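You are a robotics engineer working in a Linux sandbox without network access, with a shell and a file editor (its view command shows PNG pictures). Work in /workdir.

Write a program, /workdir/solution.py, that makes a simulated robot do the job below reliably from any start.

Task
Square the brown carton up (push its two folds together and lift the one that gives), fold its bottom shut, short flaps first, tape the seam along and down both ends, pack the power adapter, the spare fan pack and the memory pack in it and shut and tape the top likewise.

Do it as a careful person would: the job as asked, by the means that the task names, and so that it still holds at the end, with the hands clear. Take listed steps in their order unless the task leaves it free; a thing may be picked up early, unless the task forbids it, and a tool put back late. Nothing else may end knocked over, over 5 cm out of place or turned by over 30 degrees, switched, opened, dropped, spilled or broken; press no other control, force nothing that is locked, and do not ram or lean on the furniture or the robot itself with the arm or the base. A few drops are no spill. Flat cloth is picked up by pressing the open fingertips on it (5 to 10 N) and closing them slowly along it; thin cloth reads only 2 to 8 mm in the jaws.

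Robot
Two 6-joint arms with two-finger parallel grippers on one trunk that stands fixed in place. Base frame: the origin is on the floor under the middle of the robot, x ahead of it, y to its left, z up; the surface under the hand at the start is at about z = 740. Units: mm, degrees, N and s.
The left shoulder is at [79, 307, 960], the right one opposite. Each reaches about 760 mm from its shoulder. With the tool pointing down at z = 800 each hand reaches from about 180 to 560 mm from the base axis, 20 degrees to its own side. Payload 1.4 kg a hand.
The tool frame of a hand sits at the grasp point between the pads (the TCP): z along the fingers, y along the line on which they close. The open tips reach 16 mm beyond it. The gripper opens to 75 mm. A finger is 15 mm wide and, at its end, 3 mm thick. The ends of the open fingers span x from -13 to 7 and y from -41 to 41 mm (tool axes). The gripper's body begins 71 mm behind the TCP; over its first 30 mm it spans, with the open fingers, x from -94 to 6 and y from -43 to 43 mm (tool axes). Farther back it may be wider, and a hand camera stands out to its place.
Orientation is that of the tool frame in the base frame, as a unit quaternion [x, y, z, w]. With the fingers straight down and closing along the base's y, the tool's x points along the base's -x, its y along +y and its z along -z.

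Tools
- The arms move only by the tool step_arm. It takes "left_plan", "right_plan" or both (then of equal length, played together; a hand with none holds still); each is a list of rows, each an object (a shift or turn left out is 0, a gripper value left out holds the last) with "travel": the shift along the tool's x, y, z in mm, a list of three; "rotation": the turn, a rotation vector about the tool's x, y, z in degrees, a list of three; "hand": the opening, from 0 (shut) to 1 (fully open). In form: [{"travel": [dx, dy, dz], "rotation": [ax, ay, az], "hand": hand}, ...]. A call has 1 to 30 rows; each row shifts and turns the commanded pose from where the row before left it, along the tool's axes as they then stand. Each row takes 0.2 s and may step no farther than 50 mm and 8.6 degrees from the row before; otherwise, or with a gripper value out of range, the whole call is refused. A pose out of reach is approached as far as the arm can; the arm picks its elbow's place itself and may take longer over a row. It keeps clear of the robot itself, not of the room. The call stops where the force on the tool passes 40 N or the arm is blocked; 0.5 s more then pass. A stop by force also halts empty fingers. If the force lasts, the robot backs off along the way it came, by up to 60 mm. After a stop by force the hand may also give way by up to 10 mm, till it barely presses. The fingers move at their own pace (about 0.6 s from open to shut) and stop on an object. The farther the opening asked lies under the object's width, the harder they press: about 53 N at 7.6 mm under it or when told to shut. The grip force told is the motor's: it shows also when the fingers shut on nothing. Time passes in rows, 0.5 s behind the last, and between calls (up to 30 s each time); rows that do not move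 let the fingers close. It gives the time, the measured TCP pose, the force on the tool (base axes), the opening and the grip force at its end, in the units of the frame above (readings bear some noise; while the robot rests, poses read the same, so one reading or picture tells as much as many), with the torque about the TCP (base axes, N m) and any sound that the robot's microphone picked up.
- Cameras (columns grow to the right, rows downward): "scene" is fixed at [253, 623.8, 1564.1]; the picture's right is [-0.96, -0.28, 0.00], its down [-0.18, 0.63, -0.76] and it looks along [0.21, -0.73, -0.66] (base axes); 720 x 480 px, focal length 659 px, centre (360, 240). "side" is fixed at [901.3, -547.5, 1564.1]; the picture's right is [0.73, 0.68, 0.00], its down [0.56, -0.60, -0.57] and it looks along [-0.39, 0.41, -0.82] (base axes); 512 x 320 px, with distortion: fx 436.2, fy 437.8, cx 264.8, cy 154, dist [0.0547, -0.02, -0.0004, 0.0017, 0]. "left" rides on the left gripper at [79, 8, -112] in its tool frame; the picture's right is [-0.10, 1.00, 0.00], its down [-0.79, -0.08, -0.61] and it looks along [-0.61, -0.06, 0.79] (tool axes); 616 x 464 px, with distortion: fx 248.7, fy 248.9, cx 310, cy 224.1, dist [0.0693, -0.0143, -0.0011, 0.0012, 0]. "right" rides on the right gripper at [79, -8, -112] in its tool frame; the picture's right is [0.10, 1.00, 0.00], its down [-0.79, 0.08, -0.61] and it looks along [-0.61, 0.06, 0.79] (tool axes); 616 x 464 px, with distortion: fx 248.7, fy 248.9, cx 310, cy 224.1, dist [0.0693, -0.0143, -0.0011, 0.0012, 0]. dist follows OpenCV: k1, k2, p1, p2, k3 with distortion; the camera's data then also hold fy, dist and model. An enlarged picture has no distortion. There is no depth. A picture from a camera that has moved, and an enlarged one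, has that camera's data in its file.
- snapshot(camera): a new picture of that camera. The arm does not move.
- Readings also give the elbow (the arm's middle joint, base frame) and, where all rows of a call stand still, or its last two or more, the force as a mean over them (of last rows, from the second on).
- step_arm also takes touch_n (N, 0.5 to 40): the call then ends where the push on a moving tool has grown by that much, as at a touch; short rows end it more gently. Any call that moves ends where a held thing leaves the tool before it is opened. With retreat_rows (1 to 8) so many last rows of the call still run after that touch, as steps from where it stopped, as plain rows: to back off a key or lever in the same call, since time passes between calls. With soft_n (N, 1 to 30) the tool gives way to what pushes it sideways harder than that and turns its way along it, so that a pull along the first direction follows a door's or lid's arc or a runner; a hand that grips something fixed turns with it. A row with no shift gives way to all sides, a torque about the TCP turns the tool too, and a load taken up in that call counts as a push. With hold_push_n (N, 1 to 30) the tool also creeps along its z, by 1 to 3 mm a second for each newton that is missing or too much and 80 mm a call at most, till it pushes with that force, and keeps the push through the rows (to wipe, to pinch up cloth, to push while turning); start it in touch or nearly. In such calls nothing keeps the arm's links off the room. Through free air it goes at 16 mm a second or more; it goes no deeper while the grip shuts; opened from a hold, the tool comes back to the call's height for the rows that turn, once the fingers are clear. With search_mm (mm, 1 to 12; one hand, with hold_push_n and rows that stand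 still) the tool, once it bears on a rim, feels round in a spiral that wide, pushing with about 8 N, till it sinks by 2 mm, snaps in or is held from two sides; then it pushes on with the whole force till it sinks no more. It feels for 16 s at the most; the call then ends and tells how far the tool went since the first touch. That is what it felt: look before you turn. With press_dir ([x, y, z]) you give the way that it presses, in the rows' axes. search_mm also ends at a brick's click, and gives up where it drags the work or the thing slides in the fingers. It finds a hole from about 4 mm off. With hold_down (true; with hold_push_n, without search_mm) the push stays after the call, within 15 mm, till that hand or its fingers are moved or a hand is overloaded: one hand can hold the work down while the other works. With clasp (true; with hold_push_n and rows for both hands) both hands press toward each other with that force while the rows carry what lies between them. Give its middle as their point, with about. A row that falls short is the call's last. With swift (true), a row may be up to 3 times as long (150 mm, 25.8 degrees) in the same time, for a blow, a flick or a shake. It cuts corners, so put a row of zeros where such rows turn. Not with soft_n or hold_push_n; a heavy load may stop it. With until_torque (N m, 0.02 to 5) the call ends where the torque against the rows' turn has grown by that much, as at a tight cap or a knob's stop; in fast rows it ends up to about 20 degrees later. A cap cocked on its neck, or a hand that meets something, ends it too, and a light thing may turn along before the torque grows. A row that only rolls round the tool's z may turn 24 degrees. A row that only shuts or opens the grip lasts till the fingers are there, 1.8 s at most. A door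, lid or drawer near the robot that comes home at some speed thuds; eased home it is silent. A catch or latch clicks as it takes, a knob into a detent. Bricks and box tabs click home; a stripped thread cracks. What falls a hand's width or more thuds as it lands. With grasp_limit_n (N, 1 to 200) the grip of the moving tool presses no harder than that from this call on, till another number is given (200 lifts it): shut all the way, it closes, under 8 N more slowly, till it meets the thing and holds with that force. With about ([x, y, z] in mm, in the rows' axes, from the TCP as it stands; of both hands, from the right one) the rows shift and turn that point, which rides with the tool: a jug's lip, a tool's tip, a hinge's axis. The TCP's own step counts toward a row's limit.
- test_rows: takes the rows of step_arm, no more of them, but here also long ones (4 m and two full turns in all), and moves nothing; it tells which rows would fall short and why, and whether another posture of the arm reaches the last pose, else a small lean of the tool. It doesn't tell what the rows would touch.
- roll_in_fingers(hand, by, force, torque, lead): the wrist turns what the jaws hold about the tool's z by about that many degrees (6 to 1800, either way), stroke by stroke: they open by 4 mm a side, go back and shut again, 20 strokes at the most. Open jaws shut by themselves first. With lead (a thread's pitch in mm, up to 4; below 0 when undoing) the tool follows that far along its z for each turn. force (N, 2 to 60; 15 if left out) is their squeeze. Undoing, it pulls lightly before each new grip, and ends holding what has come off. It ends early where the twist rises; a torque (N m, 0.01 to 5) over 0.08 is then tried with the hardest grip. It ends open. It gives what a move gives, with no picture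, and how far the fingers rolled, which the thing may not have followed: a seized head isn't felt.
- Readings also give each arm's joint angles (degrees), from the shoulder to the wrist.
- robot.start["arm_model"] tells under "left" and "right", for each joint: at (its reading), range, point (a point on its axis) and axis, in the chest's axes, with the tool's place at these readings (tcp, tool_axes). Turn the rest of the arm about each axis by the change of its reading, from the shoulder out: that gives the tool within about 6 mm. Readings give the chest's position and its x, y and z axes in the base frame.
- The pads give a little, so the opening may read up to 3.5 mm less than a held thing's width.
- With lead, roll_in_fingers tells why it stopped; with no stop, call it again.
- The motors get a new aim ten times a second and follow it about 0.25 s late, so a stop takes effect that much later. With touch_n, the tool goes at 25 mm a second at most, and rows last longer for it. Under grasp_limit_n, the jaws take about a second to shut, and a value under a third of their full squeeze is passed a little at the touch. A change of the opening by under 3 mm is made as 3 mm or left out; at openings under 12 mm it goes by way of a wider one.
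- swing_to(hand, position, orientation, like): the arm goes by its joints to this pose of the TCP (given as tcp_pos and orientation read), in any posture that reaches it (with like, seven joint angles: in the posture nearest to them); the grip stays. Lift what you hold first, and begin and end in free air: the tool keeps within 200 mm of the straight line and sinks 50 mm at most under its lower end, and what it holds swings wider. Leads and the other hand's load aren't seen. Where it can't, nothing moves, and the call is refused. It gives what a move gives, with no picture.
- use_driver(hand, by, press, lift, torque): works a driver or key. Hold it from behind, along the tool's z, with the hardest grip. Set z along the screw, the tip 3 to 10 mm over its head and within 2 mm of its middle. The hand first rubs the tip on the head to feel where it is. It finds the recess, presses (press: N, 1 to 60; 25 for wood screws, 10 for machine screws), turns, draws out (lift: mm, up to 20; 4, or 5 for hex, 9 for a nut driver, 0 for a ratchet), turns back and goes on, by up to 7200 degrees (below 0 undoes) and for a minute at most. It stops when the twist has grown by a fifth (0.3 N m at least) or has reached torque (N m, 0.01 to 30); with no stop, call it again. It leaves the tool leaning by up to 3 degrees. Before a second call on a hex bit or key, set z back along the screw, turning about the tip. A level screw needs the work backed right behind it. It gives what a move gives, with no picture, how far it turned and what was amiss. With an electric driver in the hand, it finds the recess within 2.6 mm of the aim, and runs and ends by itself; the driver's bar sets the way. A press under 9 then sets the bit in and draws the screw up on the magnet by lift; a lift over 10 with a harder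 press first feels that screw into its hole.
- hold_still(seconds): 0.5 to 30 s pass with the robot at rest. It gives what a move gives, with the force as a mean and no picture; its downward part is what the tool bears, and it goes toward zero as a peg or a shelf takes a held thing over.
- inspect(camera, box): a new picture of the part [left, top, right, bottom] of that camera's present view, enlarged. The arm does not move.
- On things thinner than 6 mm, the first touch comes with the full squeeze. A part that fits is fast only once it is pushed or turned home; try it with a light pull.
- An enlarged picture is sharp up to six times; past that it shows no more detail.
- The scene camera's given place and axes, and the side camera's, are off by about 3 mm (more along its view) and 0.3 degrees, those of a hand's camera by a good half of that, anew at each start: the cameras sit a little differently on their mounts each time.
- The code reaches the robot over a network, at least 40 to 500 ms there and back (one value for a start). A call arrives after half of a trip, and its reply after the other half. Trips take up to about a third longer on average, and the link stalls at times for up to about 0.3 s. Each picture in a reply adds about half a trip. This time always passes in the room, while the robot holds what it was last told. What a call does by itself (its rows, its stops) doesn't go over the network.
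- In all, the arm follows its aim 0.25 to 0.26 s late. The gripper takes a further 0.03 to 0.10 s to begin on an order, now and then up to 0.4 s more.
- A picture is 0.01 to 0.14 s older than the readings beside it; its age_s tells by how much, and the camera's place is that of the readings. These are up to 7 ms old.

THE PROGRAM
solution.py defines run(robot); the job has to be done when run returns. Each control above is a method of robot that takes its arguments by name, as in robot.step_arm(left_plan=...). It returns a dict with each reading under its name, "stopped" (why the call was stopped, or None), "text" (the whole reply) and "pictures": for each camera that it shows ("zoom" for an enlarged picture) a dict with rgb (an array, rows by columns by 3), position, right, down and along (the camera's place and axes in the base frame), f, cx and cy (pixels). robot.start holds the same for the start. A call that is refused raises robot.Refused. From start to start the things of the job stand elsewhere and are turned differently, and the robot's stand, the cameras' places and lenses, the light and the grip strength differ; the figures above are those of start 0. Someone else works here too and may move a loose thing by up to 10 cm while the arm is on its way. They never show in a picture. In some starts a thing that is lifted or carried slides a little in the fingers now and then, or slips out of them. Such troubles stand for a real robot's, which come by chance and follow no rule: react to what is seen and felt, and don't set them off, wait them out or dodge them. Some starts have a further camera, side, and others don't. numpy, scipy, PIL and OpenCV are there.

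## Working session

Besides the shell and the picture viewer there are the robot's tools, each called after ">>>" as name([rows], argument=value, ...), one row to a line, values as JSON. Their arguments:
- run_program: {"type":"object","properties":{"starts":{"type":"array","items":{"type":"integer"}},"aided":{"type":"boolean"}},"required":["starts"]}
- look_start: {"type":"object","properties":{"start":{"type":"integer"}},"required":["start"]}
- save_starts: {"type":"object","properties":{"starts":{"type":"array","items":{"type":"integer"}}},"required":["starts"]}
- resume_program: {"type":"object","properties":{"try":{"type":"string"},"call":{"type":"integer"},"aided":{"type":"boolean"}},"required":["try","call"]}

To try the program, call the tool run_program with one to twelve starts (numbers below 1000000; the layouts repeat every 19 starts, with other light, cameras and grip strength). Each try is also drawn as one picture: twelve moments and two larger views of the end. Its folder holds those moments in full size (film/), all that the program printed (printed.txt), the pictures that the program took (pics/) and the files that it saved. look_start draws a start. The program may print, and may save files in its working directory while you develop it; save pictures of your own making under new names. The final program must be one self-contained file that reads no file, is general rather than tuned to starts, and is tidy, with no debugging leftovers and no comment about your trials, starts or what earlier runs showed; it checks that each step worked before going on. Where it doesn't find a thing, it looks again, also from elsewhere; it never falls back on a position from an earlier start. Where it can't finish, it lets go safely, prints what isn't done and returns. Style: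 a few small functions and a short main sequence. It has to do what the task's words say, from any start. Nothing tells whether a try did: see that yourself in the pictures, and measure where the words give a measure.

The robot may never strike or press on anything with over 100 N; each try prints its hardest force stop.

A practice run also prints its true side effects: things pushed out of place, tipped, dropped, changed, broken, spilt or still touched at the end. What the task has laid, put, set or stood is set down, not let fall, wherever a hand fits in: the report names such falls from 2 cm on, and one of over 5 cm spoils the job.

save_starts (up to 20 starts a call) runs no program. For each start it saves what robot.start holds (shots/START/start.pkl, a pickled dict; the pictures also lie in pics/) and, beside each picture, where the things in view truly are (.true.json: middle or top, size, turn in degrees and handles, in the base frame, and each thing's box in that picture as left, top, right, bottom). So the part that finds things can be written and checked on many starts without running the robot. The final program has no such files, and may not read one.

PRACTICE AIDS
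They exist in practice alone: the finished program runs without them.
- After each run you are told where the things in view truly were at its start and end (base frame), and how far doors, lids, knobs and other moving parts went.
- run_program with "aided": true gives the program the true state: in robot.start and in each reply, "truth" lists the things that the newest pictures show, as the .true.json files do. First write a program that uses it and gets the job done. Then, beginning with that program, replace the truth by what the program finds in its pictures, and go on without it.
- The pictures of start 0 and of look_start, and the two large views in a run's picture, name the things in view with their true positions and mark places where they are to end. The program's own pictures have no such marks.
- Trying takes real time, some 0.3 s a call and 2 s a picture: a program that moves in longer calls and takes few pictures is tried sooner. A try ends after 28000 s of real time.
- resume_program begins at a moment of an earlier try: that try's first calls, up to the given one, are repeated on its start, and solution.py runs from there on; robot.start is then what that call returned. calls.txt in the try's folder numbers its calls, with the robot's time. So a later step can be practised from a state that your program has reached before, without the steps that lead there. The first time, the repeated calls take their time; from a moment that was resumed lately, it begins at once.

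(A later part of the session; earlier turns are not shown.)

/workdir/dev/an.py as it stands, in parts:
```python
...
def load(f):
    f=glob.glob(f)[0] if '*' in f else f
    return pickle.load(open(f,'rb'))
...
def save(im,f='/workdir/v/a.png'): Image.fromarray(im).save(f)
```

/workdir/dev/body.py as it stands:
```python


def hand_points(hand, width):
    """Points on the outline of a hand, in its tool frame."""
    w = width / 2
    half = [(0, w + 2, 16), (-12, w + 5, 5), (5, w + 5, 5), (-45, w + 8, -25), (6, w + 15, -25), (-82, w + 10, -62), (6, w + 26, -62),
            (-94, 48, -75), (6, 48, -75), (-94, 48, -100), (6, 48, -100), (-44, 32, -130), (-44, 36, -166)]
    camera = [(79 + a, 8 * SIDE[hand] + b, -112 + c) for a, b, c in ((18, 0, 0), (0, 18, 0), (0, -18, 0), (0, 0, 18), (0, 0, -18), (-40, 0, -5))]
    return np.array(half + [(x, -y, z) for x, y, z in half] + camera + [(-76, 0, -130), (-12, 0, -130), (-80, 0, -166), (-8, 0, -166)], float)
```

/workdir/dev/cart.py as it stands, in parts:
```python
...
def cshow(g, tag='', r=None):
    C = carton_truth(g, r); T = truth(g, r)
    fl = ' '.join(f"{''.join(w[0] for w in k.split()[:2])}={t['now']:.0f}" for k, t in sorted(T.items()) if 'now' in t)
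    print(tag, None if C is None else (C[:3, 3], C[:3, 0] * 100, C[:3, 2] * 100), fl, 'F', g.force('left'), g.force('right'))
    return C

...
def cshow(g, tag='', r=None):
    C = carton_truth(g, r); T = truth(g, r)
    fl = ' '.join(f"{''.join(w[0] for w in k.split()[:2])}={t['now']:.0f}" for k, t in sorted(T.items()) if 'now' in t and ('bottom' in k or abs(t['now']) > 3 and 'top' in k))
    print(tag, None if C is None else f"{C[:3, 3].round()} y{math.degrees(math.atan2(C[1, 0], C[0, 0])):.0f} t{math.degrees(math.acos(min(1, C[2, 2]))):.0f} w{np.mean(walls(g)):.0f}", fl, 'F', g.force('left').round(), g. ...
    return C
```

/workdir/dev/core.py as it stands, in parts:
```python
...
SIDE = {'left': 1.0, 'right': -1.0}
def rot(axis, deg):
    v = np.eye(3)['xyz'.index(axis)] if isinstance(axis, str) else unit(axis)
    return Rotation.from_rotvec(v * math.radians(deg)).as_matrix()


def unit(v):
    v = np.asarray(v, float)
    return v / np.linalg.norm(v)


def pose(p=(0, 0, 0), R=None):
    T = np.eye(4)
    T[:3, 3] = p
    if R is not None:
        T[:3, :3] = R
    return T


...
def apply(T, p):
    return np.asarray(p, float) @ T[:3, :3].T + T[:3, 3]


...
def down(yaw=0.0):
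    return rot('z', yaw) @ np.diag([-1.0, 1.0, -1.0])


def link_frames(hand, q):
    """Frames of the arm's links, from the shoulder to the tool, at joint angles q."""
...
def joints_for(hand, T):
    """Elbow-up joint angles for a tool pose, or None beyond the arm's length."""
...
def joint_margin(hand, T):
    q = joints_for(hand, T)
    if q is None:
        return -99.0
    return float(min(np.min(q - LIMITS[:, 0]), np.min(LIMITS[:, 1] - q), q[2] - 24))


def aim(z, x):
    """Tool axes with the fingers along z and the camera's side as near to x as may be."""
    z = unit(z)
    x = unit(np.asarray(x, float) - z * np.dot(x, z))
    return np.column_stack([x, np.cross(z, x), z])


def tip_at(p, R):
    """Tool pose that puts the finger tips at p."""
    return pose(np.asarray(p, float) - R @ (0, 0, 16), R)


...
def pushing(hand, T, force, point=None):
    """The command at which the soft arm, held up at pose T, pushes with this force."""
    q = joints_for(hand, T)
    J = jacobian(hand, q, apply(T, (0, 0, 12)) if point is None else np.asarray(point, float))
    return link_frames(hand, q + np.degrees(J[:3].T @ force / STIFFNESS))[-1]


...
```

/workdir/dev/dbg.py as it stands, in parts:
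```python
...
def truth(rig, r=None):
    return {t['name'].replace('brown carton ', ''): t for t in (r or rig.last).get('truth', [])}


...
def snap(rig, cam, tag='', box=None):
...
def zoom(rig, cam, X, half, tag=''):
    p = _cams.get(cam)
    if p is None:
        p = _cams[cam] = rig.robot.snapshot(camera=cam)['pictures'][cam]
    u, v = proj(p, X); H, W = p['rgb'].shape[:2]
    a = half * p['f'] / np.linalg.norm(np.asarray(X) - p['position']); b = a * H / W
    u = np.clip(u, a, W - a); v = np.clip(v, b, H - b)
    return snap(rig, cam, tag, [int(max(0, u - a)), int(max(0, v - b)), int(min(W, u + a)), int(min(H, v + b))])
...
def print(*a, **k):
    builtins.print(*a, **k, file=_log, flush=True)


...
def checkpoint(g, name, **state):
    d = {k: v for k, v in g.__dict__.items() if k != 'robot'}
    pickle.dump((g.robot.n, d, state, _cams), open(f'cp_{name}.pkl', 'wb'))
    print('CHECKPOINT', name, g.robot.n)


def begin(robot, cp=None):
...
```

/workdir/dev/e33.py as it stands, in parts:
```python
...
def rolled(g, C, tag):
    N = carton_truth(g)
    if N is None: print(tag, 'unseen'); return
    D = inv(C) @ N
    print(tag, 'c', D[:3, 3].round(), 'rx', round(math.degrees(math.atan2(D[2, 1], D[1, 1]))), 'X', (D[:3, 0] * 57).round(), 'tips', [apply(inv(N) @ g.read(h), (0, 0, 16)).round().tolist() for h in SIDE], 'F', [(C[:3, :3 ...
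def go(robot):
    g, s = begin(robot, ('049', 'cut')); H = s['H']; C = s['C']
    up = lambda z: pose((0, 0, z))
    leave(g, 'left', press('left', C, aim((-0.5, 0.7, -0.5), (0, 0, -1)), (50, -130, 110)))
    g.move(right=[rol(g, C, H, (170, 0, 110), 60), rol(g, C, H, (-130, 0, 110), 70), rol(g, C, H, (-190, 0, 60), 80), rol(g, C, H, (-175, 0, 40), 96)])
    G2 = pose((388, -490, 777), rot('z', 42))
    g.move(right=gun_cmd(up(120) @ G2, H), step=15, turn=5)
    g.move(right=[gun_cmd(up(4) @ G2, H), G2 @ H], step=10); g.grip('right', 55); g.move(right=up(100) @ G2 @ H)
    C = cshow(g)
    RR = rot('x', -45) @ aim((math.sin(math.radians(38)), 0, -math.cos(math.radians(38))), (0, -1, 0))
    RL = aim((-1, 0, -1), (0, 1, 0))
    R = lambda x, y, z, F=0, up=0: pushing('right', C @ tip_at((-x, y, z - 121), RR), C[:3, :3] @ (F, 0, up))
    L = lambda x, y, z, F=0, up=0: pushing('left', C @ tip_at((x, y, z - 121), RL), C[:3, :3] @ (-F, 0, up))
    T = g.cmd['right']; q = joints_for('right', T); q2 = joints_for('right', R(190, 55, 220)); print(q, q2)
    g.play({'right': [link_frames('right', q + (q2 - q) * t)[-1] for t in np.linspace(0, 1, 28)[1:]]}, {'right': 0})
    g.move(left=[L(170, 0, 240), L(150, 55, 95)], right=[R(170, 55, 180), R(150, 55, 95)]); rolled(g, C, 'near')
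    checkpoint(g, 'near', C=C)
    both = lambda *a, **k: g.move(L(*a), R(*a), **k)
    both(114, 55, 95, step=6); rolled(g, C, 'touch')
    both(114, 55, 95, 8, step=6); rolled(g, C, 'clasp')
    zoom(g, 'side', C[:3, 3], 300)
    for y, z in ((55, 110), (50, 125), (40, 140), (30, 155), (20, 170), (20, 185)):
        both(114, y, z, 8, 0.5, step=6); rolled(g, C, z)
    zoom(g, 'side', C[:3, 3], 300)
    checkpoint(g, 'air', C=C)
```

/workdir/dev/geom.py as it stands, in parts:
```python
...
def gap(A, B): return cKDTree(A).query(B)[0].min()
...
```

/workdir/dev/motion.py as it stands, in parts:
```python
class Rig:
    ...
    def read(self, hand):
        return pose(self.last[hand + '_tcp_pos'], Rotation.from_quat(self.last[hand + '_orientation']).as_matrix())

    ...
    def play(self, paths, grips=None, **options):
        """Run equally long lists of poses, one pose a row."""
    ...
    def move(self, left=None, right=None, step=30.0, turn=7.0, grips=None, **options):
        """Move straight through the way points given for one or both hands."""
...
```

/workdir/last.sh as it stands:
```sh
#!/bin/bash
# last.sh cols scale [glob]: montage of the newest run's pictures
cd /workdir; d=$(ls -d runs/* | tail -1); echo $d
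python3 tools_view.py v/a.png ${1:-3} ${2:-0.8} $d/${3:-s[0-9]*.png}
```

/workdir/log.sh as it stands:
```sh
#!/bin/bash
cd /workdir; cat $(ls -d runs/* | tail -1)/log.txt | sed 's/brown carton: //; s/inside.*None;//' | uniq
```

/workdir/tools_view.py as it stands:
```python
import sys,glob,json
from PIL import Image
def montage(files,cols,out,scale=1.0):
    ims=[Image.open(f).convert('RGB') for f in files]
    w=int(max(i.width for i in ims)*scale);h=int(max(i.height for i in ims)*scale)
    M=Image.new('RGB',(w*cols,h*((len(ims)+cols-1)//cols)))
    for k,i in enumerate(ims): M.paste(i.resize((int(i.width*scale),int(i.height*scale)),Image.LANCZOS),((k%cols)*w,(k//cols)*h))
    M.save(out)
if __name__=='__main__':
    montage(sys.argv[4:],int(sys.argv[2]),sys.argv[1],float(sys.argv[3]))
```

```bash
cd /workdir/dev; sed -i "s/rot('x', -45)/rot('x', -58)/; s/R(190, 55, 220)/R(190, 55, 150)/; s/R(170, 55, 180)/R(170, 55, 120)/" e33.py; ./mk.sh core.py motion.py dbg.py body.py cart.py gunx.py plan.py e33.py; python3 dry.py 049 cut
```

```text
dry ok
```

>>> resume_program(try="049", call=165, aided=true)

```text
refused: try: one of 042_start15, 043_start15, 044_start15, 045_start15, 046_start15, 047_start15, 048_start15, 049_start15, 050_start15, 051_start15, 052_start15, 053_start15
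```

```bash
cd /workdir; ./log.sh; ./last.sh 2 1
```

```text
((136, -5, 44), (0, 0, 0)) roller [138.6  -5.2  48.5] nose 41 ax [ 0.3 -0.8] Fc [ 0.2 -0.9  3.1] true-read [ 6.6 -1.5 -2.7]
((133, -5, 28), (0, 0, 0)) roller [134.2  -2.9  32.9] nose 25 ax [ 0.8 -0.5] Fc [ 1.2 -0.7  1. ] true-read [ 3.4 -2.2 -4.1]
      heard: rip
((122, -5, 28), (-4, 0, 0)) roller [122.2   1.3  33.5] nose 24 ax [ 1.3 -0.3] Fc [ 4.   1.4 -0.1] true-read [ 5.3 -1.1 -2.8]
      heard: rip
((122, -5, 18), (-4, 0, 0)) roller [122.    1.4  26.4] nose 24 ax [ 1.3 -0.5] Fc [ 5.7 -1.4  1.2] true-read [ 5.9 -1.5 -3.1]
((122, -5, 8), (-4, 0, 0)) roller [122.2   0.6  16.5] nose 24 ax [ 1.1 -0.4] Fc [ 3.6 -0.1  1.5] true-read [ 5.  -1.6 -2.2]
      heard: rip
((122, -5, -2), (-4, 0, 0)) roller [123.    0.2   6.3] nose 24 ax [ 1.  -0.5] Fc [ 4.5 -0.5  2.9] true-read [ 4.6 -1.6 -2.3]
((122, -5, -12), (-4, 0, 0)) roller [123.4   0.6  -3.8] nose 24 ax [ 1.1 -0.4] Fc [ 5.4 -0.1  2.6] true-read [ 3.9 -1.6 -2.9]
((122, -5, -22), (-4, 0, 0)) roller [123.2  -0.4 -13.7] nose 24 ax [ 1.  -0.5] Fc [ 4.4 -0.1  1.5] true-read [ 4.4 -1.1 -2.3]
{'name': 'red tape gun', 'centre': [257.0, 36.0, 957.0], 'size': [307.0, 125.0, 58.0], 'yaw': -49.0, 'tilt': 93, 'foot_top_z': [837.0, 1077.0], 'handles': [[198.0, 107.0, 979.0]]}
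((123, -3, -22), (-3, 0, 0)) roller [121.2   0.7 -17. ] nose 36 ax [ 0.9 -0.1] Fc [ 5.1 -1.5  0.4] true-read [ 6.1 -2.  -3.3]
((123, -3, -22), (-3, 0, 0)) roller [119.9  -2.  -15.9] nose 47 ax [ 1.1 -0.6] Fc [ 4.  -0.7  1. ] true-read [ 7.7 -2.4 -2.4]
      heard: snap
((123, -3, -22), (-3, 0, 0)) roller [124.1 -12.9  -5.2] nose 60 ax [ 0.8 -2.6] Fc [4.1 0.5 3.2] true-read [ 8.8 -2.9 -0.3]
((160, -3, -20), (0, 0, 0)) roller [162.8  -4.  -14.9] nose 59 ax [ 0.5 -0.9] Fc [ 1.6 -0.   1.5] true-read [ 6.9 -2.7 -2.2]
runs/053_start15
```

>>> resume_program(try="049_start15", call=165, aided=true)

```text
start 15: the program ran to its end; ended at 438 s after 19 calls; force stops 0; side effects: parcel right is still touched; parcel left is still touched; picture: runs/054_start15/film.png
truly, at the start (base frame, mm): brown carton middle [375.0, -129.0, 750.0], turned -90.0 degrees; power adapter middle [526.0, 106.0, 763.0], turned -71.0 degrees; brown carton inside top [335.0, -129.0, 826.0], turned -90.0 degrees; spare fan pack middle [302.0, 67.0, 761.0], turned -155.0 degrees; memory pack middle [420.0, 240.0, 757.0], turned -104.0 degrees; brown carton back wall middle [375.0, -279.0, 759.0], turned to 178.0 degrees (shut 90.0, open 0.0); grey work board middle [405.0, -204.0, 744.0], turned -90.0 degrees; brown carton back bottom flap middle [292.0, -279.0, 759.0], turned to 0.0 degrees (shut 90.0, open 0.0); brown carton right wall middle [375.0, -314.0, 752.0], turned to 2.0 degrees (shut 90.0, open 0.0); brown carton back top flap middle [459.0, -278.0, 759.0], turned to 0.0 degrees (shut 90.0, open 0.0); brown carton right bottom flap middle [296.0, -314.0, 752.0], turned to -0.0 degrees (shut 90.0, open 0.0); brown carton left wall middle [375.0, -94.0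, 756.0], turned to 2.0 degrees (shut 90.0, open 0.0); brown carton front bottom flap middle [291.0, -129.0, 750.0], turned to 0.0 degrees (shut 90.0, open 0.0); brown carton right top flap middle [455.0, -313.0, 752.0], turned to -0.0 degrees (shut 90.0, open 0.0); brown carton front top flap middle [459.0, -128.0, 750.0], turned to 0.0 degrees (shut 90.0, open 0.0); brown carton left bottom flap middle [295.0, -94.0, 756.0], turned to 0.0 degrees (shut 90.0, open 0.0)
truly, at the end (base frame, mm): brown carton middle [390.0, -139.0, 933.0], turned -55.0 degrees; power adapter middle [526.0, 106.0, 763.0], turned -71.0 degrees; brown carton inside top [401.0, -131.0, 848.0], turned -55.0 degrees; spare fan pack middle [300.0, 85.0, 761.0], turned -158.0 degrees; memory pack middle [420.0, 242.0, 757.0], turned -103.0 degrees; brown carton right wall middle [435.0, -245.0, 860.0], turned to 89.5 degrees (shut 90.0, open 0.0); brown carton left wall middle [306.0, -61.0, 860.0], turned to 89.5 degrees (shut 90.0, open 0.0); brown carton right top flap middle [373.0, -288.0, 885.0], turned to -0.0 degrees (shut 90.0, open 0.0); brown carton left top flap middle [245.0, -106.0, 885.0], turned to 1.0 degrees (shut 90.0, open 0.0); brown carton left bottom flap middle [361.0, -70.0, 847.0], turned to 89.9 degrees (shut 90.0, open 0.0); brown carton right bottom flap middle [445.0, -190.0, 847.0], turned to 89.9 degrees (shut 90.0, open 0.0); brown carton front top flap middle [325.0, -184.0, 959.0], turned to 0.8 degrees (shut 90.0, open 0.0); brown carton front bottom flap middle [415.0, -121.0, 882.0], turned to 90.2 degrees (shut 90.0, open 0.0); brown carton back bottom flap middle [396.0, -136.0, 809.0], turned to 90.2 degrees (shut 90.0, open 0.0); brown carton back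 wall middle [351.0, -167.0, 787.0], turned to 90.5 degrees (shut 90.0, open 0.0); brown carton back top flap middle [286.0, -213.0, 814.0], turned to 0.6 degrees (shut 90.0, open 0.0)
truly, parts that move: brown carton back wall turns from 90 (shut) to 0 (open) degrees: 178 at the start, 90.5 to 178 on the way, 90.5 at the end; brown carton back bottom flap turns from 90 (shut) to 0 (open) degrees: 0 at the start, 0 to 90.3 on the way, 90.2 at the end; brown carton right wall turns from 90 (shut) to 0 (open) degrees: 2 at the start, 2 to 89.5 on the way, 89.5 at the end; brown carton back top flap turns from 90 (shut) to 0 (open) degrees: 0 at the start, 0 to 0.6 on the way, 0.6 at the end; brown carton right bottom flap turns from 90 (shut) to 0 (open) degrees: -0 at the start, -0 to 90 on the way, 89.9 at the end; brown carton left wall turns from 90 (shut) to 0 (open) degrees: 2 at the start, 2 to 89.5 on the way, 89.5 at the end; brown carton front bottom flap turns from 90 (shut) to 0 (open) degrees: 0 at the start, 0 to 90.3 on the way, 90.2 at the end; brown carton right top flap turns from 90 (shut) to 0 (open) degrees: -0 at the start, -0 to -0 on the way, -0 at the end
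```

```bash
cd /workdir; ./log.sh; ./last.sh 2 1
```

```text
 [ 389. -140.  869.] y125 t0 w90 bb=90 fb=90 lb=90 rb=90 F [-1.  0.  0.] [ 1.  0. -1.]
[-52.8  28.9  96.8  55.8  72.1  85. ] [-30.8  50.2  84.9  79.8  30.6  72. ]
near c [0. 0. 0.] rx 0 X [57.  0.  0.] tips [[148.0, 54.0, -25.0], [-153.0, 57.0, -16.0]] F [[-0.0, -1.0, 0.0], [-3.0, 2.0, 4.0]]
CHECKPOINT near 174
touch c [0. 0. 0.] rx 0 X [57.  0.  0.] tips [[117.0, 54.0, -30.0], [-115.0, 56.0, -28.0]] F [[1.0, -0.0, 0.0], [-1.0, 0.0, -1.0]]
clasp c [1. 1. 1.] rx 0 X [57.  0.  0.] tips [[114.0, 52.0, -31.0], [-113.0, 56.0, -29.0]] F [[10.0, 0.0, 0.0], [-7.0, 0.0, -0.0]]
110 c [ 1. -1.  8.] rx 5 X [57.  0. -0.] tips [[115.0, 52.0, -30.0], [-113.0, 56.0, -27.0]] F [[7.0, 1.0, 0.0], [-9.0, -0.0, -1.0]]
125 c [ 0. -6. 15.] rx 12 X [57.  1. -0.] tips [[115.0, 51.0, -28.0], [-113.0, 56.0, -27.0]] F [[7.0, -0.0, -1.0], [-10.0, -0.0, -2.0]]
140 c [  1. -18.  21.] rx 20 X [57.  1. -1.] tips [[114.0, 51.0, -26.0], [-113.0, 56.0, -26.0]] F [[8.0, -0.0, -1.0], [-9.0, 0.0, -0.0]]
155 c [  1. -28.  24.] rx 29 X [57.  1. -0.] tips [[114.0, 53.0, -25.0], [-113.0, 57.0, -25.0]] F [[9.0, 0.0, -2.0], [-8.0, -0.0, -1.0]]
170 c [  0. -35.  21.] rx 44 X [57.  1. -0.] tips [[115.0, 53.0, -22.0], [-112.0, 58.0, -23.0]] F [[8.0, 0.0, -0.0], [-7.0, 1.0, -1.0]]
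185 c [-0. 22. -9.] rx 108 X [57. -0.  0.] tips [[115.0, 63.0, -19.0], [-112.0, 66.0, -21.0]] F [[8.0, -1.0, -0.0], [-7.0, 0.0, -0.0]]
CHECKPOINT air 184
runs/054_start15
```

```bash
cd /workdir/dev; python3 - <<'E'
s=open('e33.py').read()
i=s.index('def go(')
s=s[:i]+'''def go(robot):
    g, s = begin(robot, ('054', 'air')); C = s['C']
    RR = rot('x', -58) @ aim((math.sin(math.radians(38)), 0, -math.cos(math.radians(38))), (0, -1, 0))
    RL = aim((-1, 0, -1), (0, 1, 0))
    R = lambda x, y, z, F=0, up=0: pushing('right', C @ tip_at((-x, y, z - 121), RR), C[:3, :3] @ (F, 0, up))
    L = lambda x, y, z, F=0, up=0: pushing('left', C @ tip_at((x, y, z - 121), RL), C[:3, :3] @ (-F, 0, up))
    both = lambda *a, **k: g.move(L(*a), R(*a), **k)
    both(114, 95, 172, 8, 0.5, step=8); rolled(g, C, 'over')
    for th in (108, 118, 130, 142, 155, 168, 180):
        _, y, z = (0, 70, -4) - rot('x', th) @ (0, -136.5, 71.5)
        both(114, y, z, 8, 0, step=6); rolled(g, C, (th, round(y), round(z)))
    both(114, y, z + 4, 0, 0, step=6); rolled(g, C, 'soft')
    both(150, y, z + 10, step=10); rolled(g, C, 'off')
    checkpoint(g, 'upright', C=C)
    cshow(g, '', zoom(g, 'side', C[:3, 3], 300))
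'''
open('e34.py','w').write(s)
E
./mk.sh core.py motion.py dbg.py body.py cart.py gunx.py plan.py e34.py; python3 dry.py 054 air
```

```text
dry ok
```

>>> resume_program(try="054_start15", call=184, aided=true)

```text
start 15: the program ran to its end; ended at 457 s after 11 calls; force stops 0; side effects: none; picture: runs/055_start15/film.png
truly, at the start (base frame, mm): brown carton middle [375.0, -129.0, 750.0], turned -90.0 degrees; power adapter middle [526.0, 106.0, 763.0], turned -71.0 degrees; brown carton inside top [335.0, -129.0, 826.0], turned -90.0 degrees; spare fan pack middle [302.0, 67.0, 761.0], turned -155.0 degrees; memory pack middle [420.0, 240.0, 757.0], turned -104.0 degrees; brown carton back wall middle [375.0, -279.0, 759.0], turned to 178.0 degrees (shut 90.0, open 0.0); grey work board middle [405.0, -204.0, 744.0], turned -90.0 degrees; brown carton back bottom flap middle [292.0, -279.0, 759.0], turned to 0.0 degrees (shut 90.0, open 0.0); brown carton right wall middle [375.0, -314.0, 752.0], turned to 2.0 degrees (shut 90.0, open 0.0); brown carton back top flap middle [459.0, -278.0, 759.0], turned to 0.0 degrees (shut 90.0, open 0.0); brown carton right bottom flap middle [296.0, -314.0, 752.0], turned to -0.0 degrees (shut 90.0, open 0.0); brown carton left wall middle [375.0, -94.0, 756.0], turned to 2.0 degrees (shut 90.0, open 0.0); brown carton front bottom flap middle [291.0, -129.0, 750.0], turned to 0.0 degrees (shut 90.0, open 0.0); brown carton right top flap middle [455.0, -313.0, 752.0], turned to -0.0 degrees (shut 90.0, open 0.0); brown carton front top flap middle [459.0, -128.0, 750.0], turned to 0.0 degrees (shut 90.0, open 0.0); brown carton left bottom flap middle [295.0, -94.0, 756.0], turned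 to 0.0 degrees (shut 90.0, open 0.0)
truly, at the end (base frame, mm): brown carton middle [462.0, -87.0, 795.0], turned -56.0 degrees; power adapter middle [526.0, 106.0, 763.0], turned -71.0 degrees; spare fan pack middle [300.0, 85.0, 761.0], turned -158.0 degrees; memory pack middle [420.0, 242.0, 757.0], turned -103.0 degrees; brown carton right top flap middle [460.0, -224.0, 875.0], turned to -0.0 degrees (shut 90.0, open 0.0); brown carton right wall middle [460.0, -224.0, 795.0], turned to 89.5 degrees (shut 90.0, open 0.0); brown carton left wall middle [336.0, -37.0, 795.0], turned to 89.5 degrees (shut 90.0, open 0.0); brown carton left top flap middle [337.0, -38.0, 875.0], turned to 1.4 degrees (shut 90.0, open 0.0); brown carton right bottom flap middle [439.0, -192.0, 754.0], turned to 89.9 degrees (shut 90.0, open 0.0); brown carton left bottom flap middle [358.0, -69.0, 754.0], turned to 89.9 degrees (shut 90.0, open 0.0); grey work board middle [405.0, -204.0, 744.0], turned -90.0 degrees; brown carton front top flap middle [462.0, -88.0, 879.0], turned to 0.8 degrees (shut 90.0, open 0.0); brown carton front bottom flap middle [430.0, -109.0, 750.0], turned to 90.2 degrees (shut 90.0, open 0.0); brown carton back bottom flap middle [366.0, -152.0, 750.0], turned to 90.2 degrees (shut 90.0, open 0.0); brown carton back wall middle [335.0, -174.0, 795.0], turned to 90.5 degrees (shut 90.0, open 0.0); brown carton back top flap middle [335.0, -173.0, 879.0], turned to 1.3 degrees (shut 90.0, open 0.0)
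truly, parts that move: brown carton back wall turns from 90 (shut) to 0 (open) degrees: 178 at the start, 90.5 to 178 on the way, 90.5 at the end; brown carton back bottom flap turns from 90 (shut) to 0 (open) degrees: 0 at the start, 0 to 90.3 on the way, 90.2 at the end; brown carton right wall turns from 90 (shut) to 0 (open) degrees: 2 at the start, 2 to 89.5 on the way, 89.5 at the end; brown carton back top flap turns from 90 (shut) to 0 (open) degrees: 0 at the start, 0 to 2.1 on the way, 1.3 at the end; brown carton right bottom flap turns from 90 (shut) to 0 (open) degrees: -0 at the start, -0 to 90 on the way, 89.9 at the end; brown carton left wall turns from 90 (shut) to 0 (open) degrees: 2 at the start, 2 to 89.5 on the way, 89.5 at the end; brown carton front bottom flap turns from 90 (shut) to 0 (open) degrees: 0 at the start, 0 to 90.2 on the way, 90.2 at the end; brown carton right top flap turns from 90 (shut) to 0 (open) degrees: -0 at the start, -0 to -0 on the way, -0 at the end
```

```bash
cd /workdir; ./log.sh; ./last.sh 1 1.5
```

```text
over c [-1. 77. -9.] rx 96 X [57.  0.  2.] tips [[114.0, 59.0, -18.0], [-113.0, 65.0, -23.0]] F [[8.0, 0.0, 0.0], [-7.0, -1.0, -0.0]]
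(108, 96, 148) c [  1.  80. -38.] rx 95 X [57.  0.  1.] tips [[114.0, 60.0, -18.0], [-113.0, 66.0, -22.0]] F [[7.0, -1.0, -2.0], [-8.0, 1.0, 0.0]]
(118, 69, 150) c [  0.  67. -34.] rx 103 X [57.  2.  0.] tips [[114.0, 59.0, -17.0], [-113.0, 64.0, -22.0]] F [[10.0, 1.0, 2.0], [-9.0, 1.0, 2.0]]
(130, 37, 147) c [ -0.  49. -31.] rx 114 X [57.  2.  0.] tips [[114.0, 57.0, -16.0], [-113.0, 64.0, -20.0]] F [[12.0, 1.0, 3.0], [-7.0, -0.0, 4.0]]
(142, 6, 136) c [ -2.  29. -30.] rx 127 X [57.  2. -0.] tips [[115.0, 53.0, -14.0], [-112.0, 60.0, -19.0]] F [[9.0, 1.0, 2.0], [-7.0, -1.0, 2.0]]
(155, -23, 118) c [ -1.   6. -37.] rx 141 X [57.  1.  0.] tips [[114.0, 45.0, -10.0], [-113.0, 55.0, -19.0]] F [[10.0, 1.0, 2.0], [-9.0, -0.0, 2.0]]
(168, -49, 94) c [  1.  -3. -54.] rx 164 X [57. -1.  0.] tips [[114.0, 47.0, -12.0], [-112.0, 54.0, -20.0]] F [[8.0, 2.0, 0.0], [-6.0, 0.0, 0.0]]
(180, -66, 68) c [  2. -14. -72.] rx 180 X [57. -2. -0.] tips [[114.0, 47.0, -14.0], [-112.0, 54.0, -21.0]] F [[8.0, 1.0, 1.0], [-7.0, 0.0, 1.0]]
soft c [  3. -14. -74.] rx 180 X [57. -2.  0.] tips [[116.0, 47.0, -15.0], [-115.0, 54.0, -22.0]] F [[0.0, 1.0, -2.0], [0.0, 0.0, -0.0]]
off c [  3. -14. -74.] rx 180 X [57. -2.  0.] tips [[146.0, 48.0, -25.0], [-147.0, 56.0, -31.0]] F [[-2.0, -0.0, 0.0], [2.0, 1.0, 2.0]]
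CHECKPOINT upright 194
 [ 398. -129.  795.] y124 t180 w90 bb=90 fb=90 lb=90 rb=90 F [ 2. -1.  0.] [-2.  1.  2.]
runs/055_start15
```

View /workdir/v/a.png

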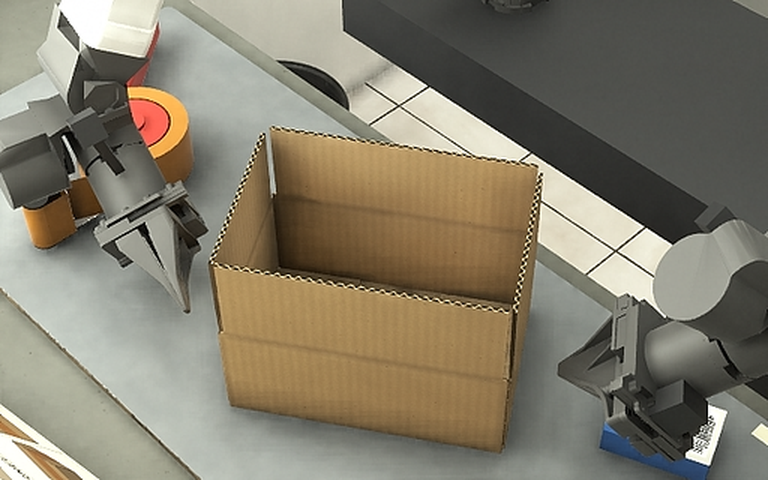

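```bash
cd /workdir/dev; cat > t.py <<'E'
exec(open('geom.py').read()); exec(open('plan.py').read())
import json,glob
np.set_printoptions(precision=0, suppress=True, linewidth=200)
def things(s):
    d={}
    for k in (s,s+19):
        for f in glob.glob(f'/workdir/shots/{k}/pics/*.true.json'):
            for t in json.load(open(f))['things']: d.setdefault(t['name'],t)
    return d
def outline(t,n=40):
    a,b=t['size'][0]/2,t['size'][1]/2
    u=np.linspace(-1,1,n); p=np.vstack([np.c_[u*a,0*u+b],np.c_[u*a,0*u-b],np.c_[0*u+a,u*b],np.c_[0*u-a,u*b]])
    return p@rot('z',t['yaw'])[:2,:2].T+t['centre'][:2]
for s in range(19):
    d=things(s); out=f'{s:2d} '
    b=d['grey work board']['centre']; out+=f'board x {b[0]-180:.0f}..{b[0]+180:.0f} y<{b[1]+440:.0f} '
    names=('power adapter','spare fan pack','memory pack')
    for n in names:
        t=d[n]; P=pose(t['centre'],rot('z',t['yaw']+90)); res=[]
        for hand in SIDE:
            best=(999,)
            for flip in (0,180):
              for th in range(-50,45,5):
                for ph in (0,-5,5,-10,10,-15,15):
                  for ps in (0,-10,10):
                    R=P[:3,:3]@rot('z',flip+ps)@rot('x',ph)@rot('y',th)@down(0)
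                    cost=abs(ph)*2+abs(ps)*3+abs(th+20)*.2
                    if cost>best[0]: continue
                    for sx in (0,-20,20):
                        T=tip_at(apply(P,(sx,0,0))*(1,1,0)+(0,0,756),R)
                        if joint_margin(hand,T)>6 and cost+abs(sx)*.2<best[0]: best=(cost+abs(sx)*.2,th,ph,ps,sx)
            res.append(best[1:])
        g=min(gap(outline(t),outline(d[m])) for m in names if m!=n)
        out+=f'| {n[:3]} g{g:.0f} t{t["tilt"]} L{res[0]} '+(f'R{res[1]}' if not res[0] or res[0][1] or res[0][2] else '')
    print(out.replace(', ',','))
E
python3 t.py
```

```text
 0 board x 324..684 y<160 | pow g62 t0 L() R(-35,0,0,0)| spa g43 t0 L(-20,0,0,0) | mem g43 t0 L(-20,0,0,0) 
 1 board x 280..640 y<260 | pow g90 t0 L(-20,0,0,0) | spa g39 t0 L(-20,0,0,0) | mem g39 t0 L(-20,0,0,0) 
 2 board x 180..540 y<310 | pow g87 t0 L(-20,0,0,0) | spa g131 t0 L(-20,0,0,0) | mem g87 t0 L(-20,0,0,0) 
 3 board x 326..686 y<291 | pow g69 t0 L(-30,0,0,0) | spa g130 t0 L(-20,0,0,0) | mem g69 t0 L(-20,0,0,0) 
 4 board x 280..640 y<260 | pow g92 t0 L(-20,0,0,0) | spa g41 t0 L(-20,0,0,0) | mem g41 t0 L(-20,0,0,0) 
 5 board x 319..679 y<258 | pow g21 t0 L(-25,0,0,0) | spa g21 t0 L(-20,0,0,0) | mem g55 t0 L(-20,0,0,0) 
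 6 board x 230..590 y<110 | pow g81 t0 L(-25,0,0,0) | spa g101 t0 L(-20,0,0,0) | mem g81 t0 L(-20,0,0,0) 
 7 board x 222..582 y<319 | pow g47 t0 L(-20,0,0,0) | spa g32 t0 L(-20,0,0,0) | mem g32 t0 L(-20,0,0,0) 
 8 board x 230..590 y<110 | pow g47 t0 L(-25,0,0,0) | spa g27 t0 L(-20,0,0,0) | mem g27 t0 L(-20,0,0,0) 
 9 board x 376..736 y<182 | pow g62 t0 L() R(-50,-15,-10,-20)| spa g186 t0 L(-20,0,0,0) | mem g62 t0 L(-40,0,0,0) 
10 board x 280..640 y<160 | pow g55 t0 L(-20,0,0,0) | spa g109 t0 L(-20,0,0,0) | mem g55 t0 L(-25,0,0,0) 
11 board x 280..640 y<260 | pow g23 t0 L(-20,0,0,0) | spa g131 t0 L(-20,0,0,0) | mem g23 t0 L(-20,0,0,0) 
12 board x 269..629 y<192 | pow g22 t0 L(-20,0,0,0) | spa g70 t0 L(-20,0,0,0) | mem g22 t0 L(-25,0,0,0) 
13 board x 317..677 y<257 | pow g52 t0 L(-20,0,0,0) | spa g18 t0 L(-20,0,0,0) | mem g18 t0 L(-20,0,0,0) 
14 board x 330..690 y<210 | pow g85 t0 L(-30,0,0,0) | spa g85 t0 L(-20,0,0,0) | mem g100 t0 L(-20,0,0,0) 
15 board x 225..585 y<236 | pow g95 t0 L(-20,0,0,0) | spa g128 t0 L(-20,0,0,0) | mem g95 t14 L(-20,0,0,0) 
16 board x 374..734 y<210 | pow g28 t0 L(-40,0,0,0) | spa g28 t0 L(-35,-15,-10,0) R()| mem g55 t0 L(-20,0,0,0) 
17 board x 230..590 y<210 | pow g82 t0 L(-20,0,0,0) | spa g78 t0 L(-20,0,0,0) | mem g78 t0 L(-20,0,0,0) 
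18 board x 280..640 y<260 | pow g37 t0 L(-20,0,0,0) | spa g149 t0 L(-20,0,0,0) | mem g37 t0 L(-20,0,0,0) 
```

```bash
cd /workdir; python3 - <<'E'
from PIL import Image
import glob
W,H=360,240
im=Image.new('RGB',(W*5,H*4))
for k in range(20):
    im.paste(Image.open(f'shots/{k+19}/pics/000_scene.png').resize((W,H)),(k%5*W,k//5*H))
im.save('v/a.png')
W,H=308,232
im=Image.new('RGB',(W*6,H*4))
for k in range(12):
  for j,c in enumerate(('left','right')):
    im.paste(Image.open(f'shots/{k+19}/pics/000_{c}.png').resize((W,H)),((2*k+j)%6*W,(2*k+j)//6*H))
im.save('v/b.png')
E
```

```text
(no output)
```

View /workdir/v/a.png

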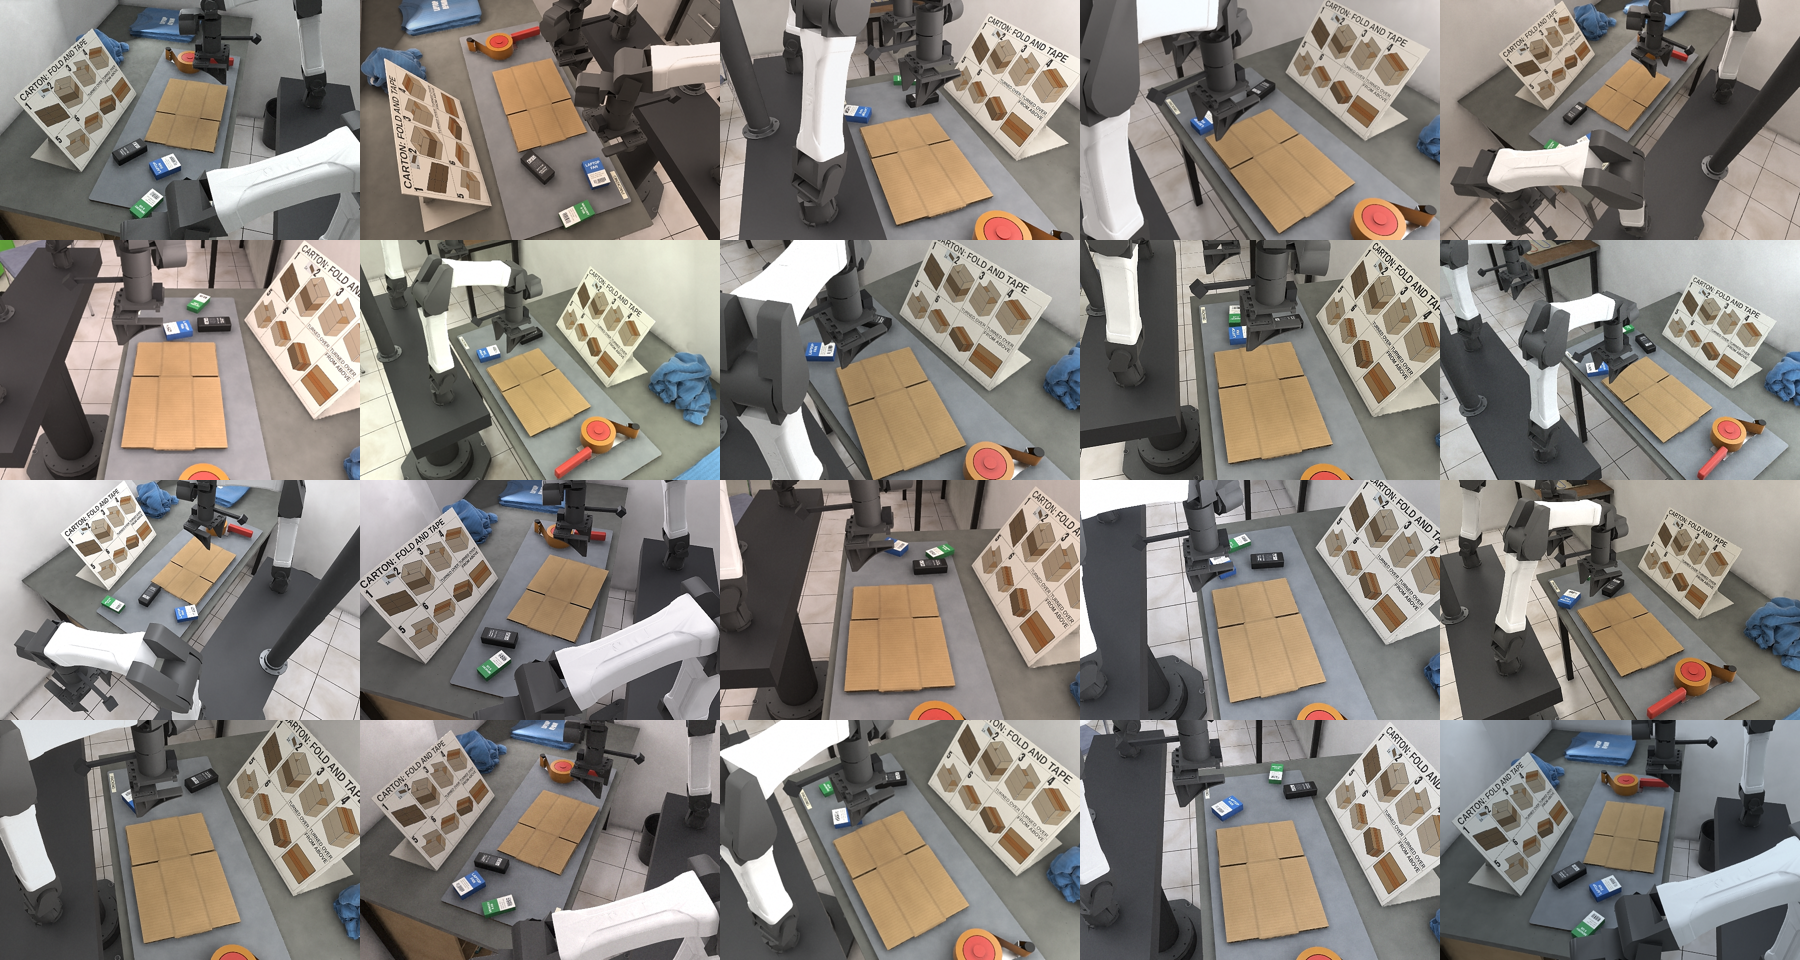

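View /workdir/v/b.png

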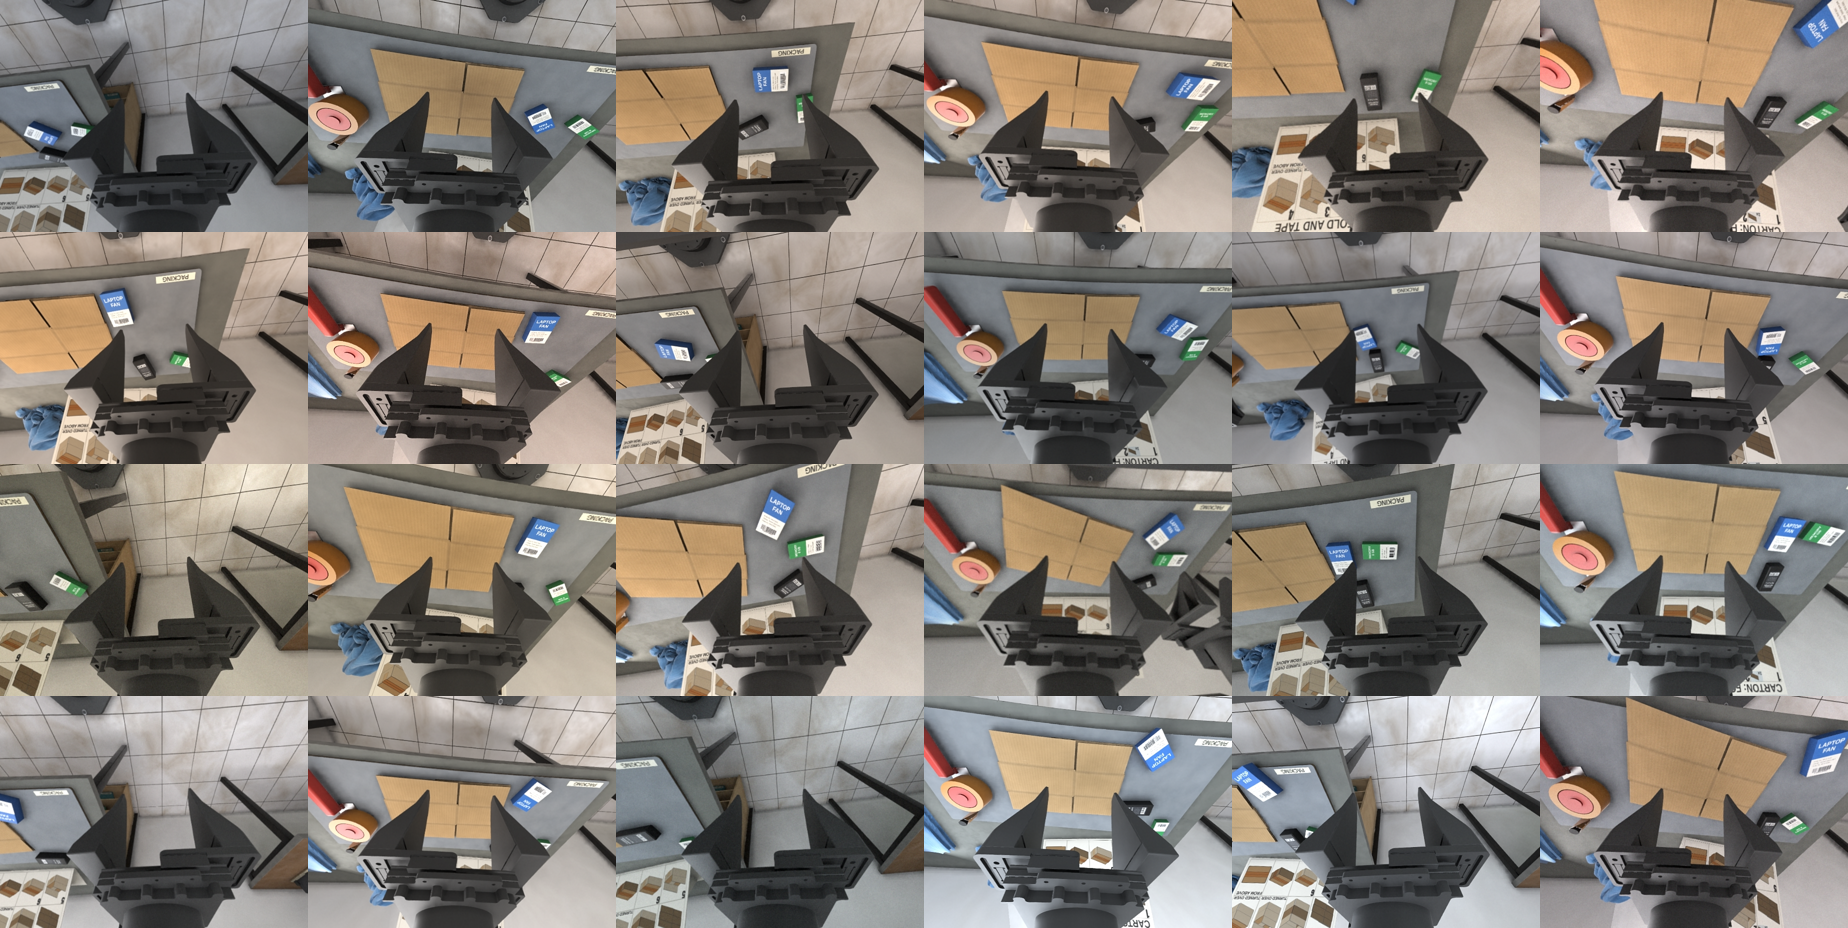

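```bash
cd /workdir/dev; cat > e35.py <<'E'
def run(robot):
    g, _ = begin(robot)
    c = np.array(truth(g).get('brown carton', {'centre': (380, -255, 750)})['centre']) + (0, -75, 0)
    rng = np.random.default_rng(int(c[0]))
    def swing(h, T):
        q = joints_for(h, g.cmd[h]); q2 = joints_for(h, T); n = max(2, int(np.abs(q2 - q).max() / 4) + 1)
        return [link_frames(h, q + (q2 - q) * t)[-1] for t in np.linspace(0, 1, n + 1)[1:]]
    for h, o in (('right', 'left'), ('left', 'right')):
        park = tip_at((250, 520 * SIDE[o], 960), down(40 * SIDE[o]))
        g.play({o: swing(o, park)})
        k = 0
        while k < 16:
            lean, way, roll, D = rng.uniform(0, 55), rng.uniform(0, 360), rng.uniform(0, 360), rng.uniform(300, 400)
            R = rot('z', way) @ rot('y', lean) @ down(roll)
            T = pose(c - R @ (np.array((79, 0, -112)) + D * unit((-0.25, 0, 1))), R)
            if joint_margin(h, T) < 8 or T[0, 3] > c[0] + 80: continue
            path = swing(h, T)
            if min(apply(P, hand_points(h, 75))[:, 2].min() for P in path) < 830 or max(apply(P, hand_points(h, 75))[:, 0].max() for P in path) > c[0] + 190: continue
            g.play({h: path}); g.robot.n += 0
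            snap(g, h, str(k)); k += 1
E
./mk.sh core.py motion.py dbg.py body.py cart.py gunx.py plan.py e35.py; for s in 15 0 2 6; do timeout 100 python3 dry.py $s; done
```

```text
dry ok
dry ok
dry ok
dry ok
```

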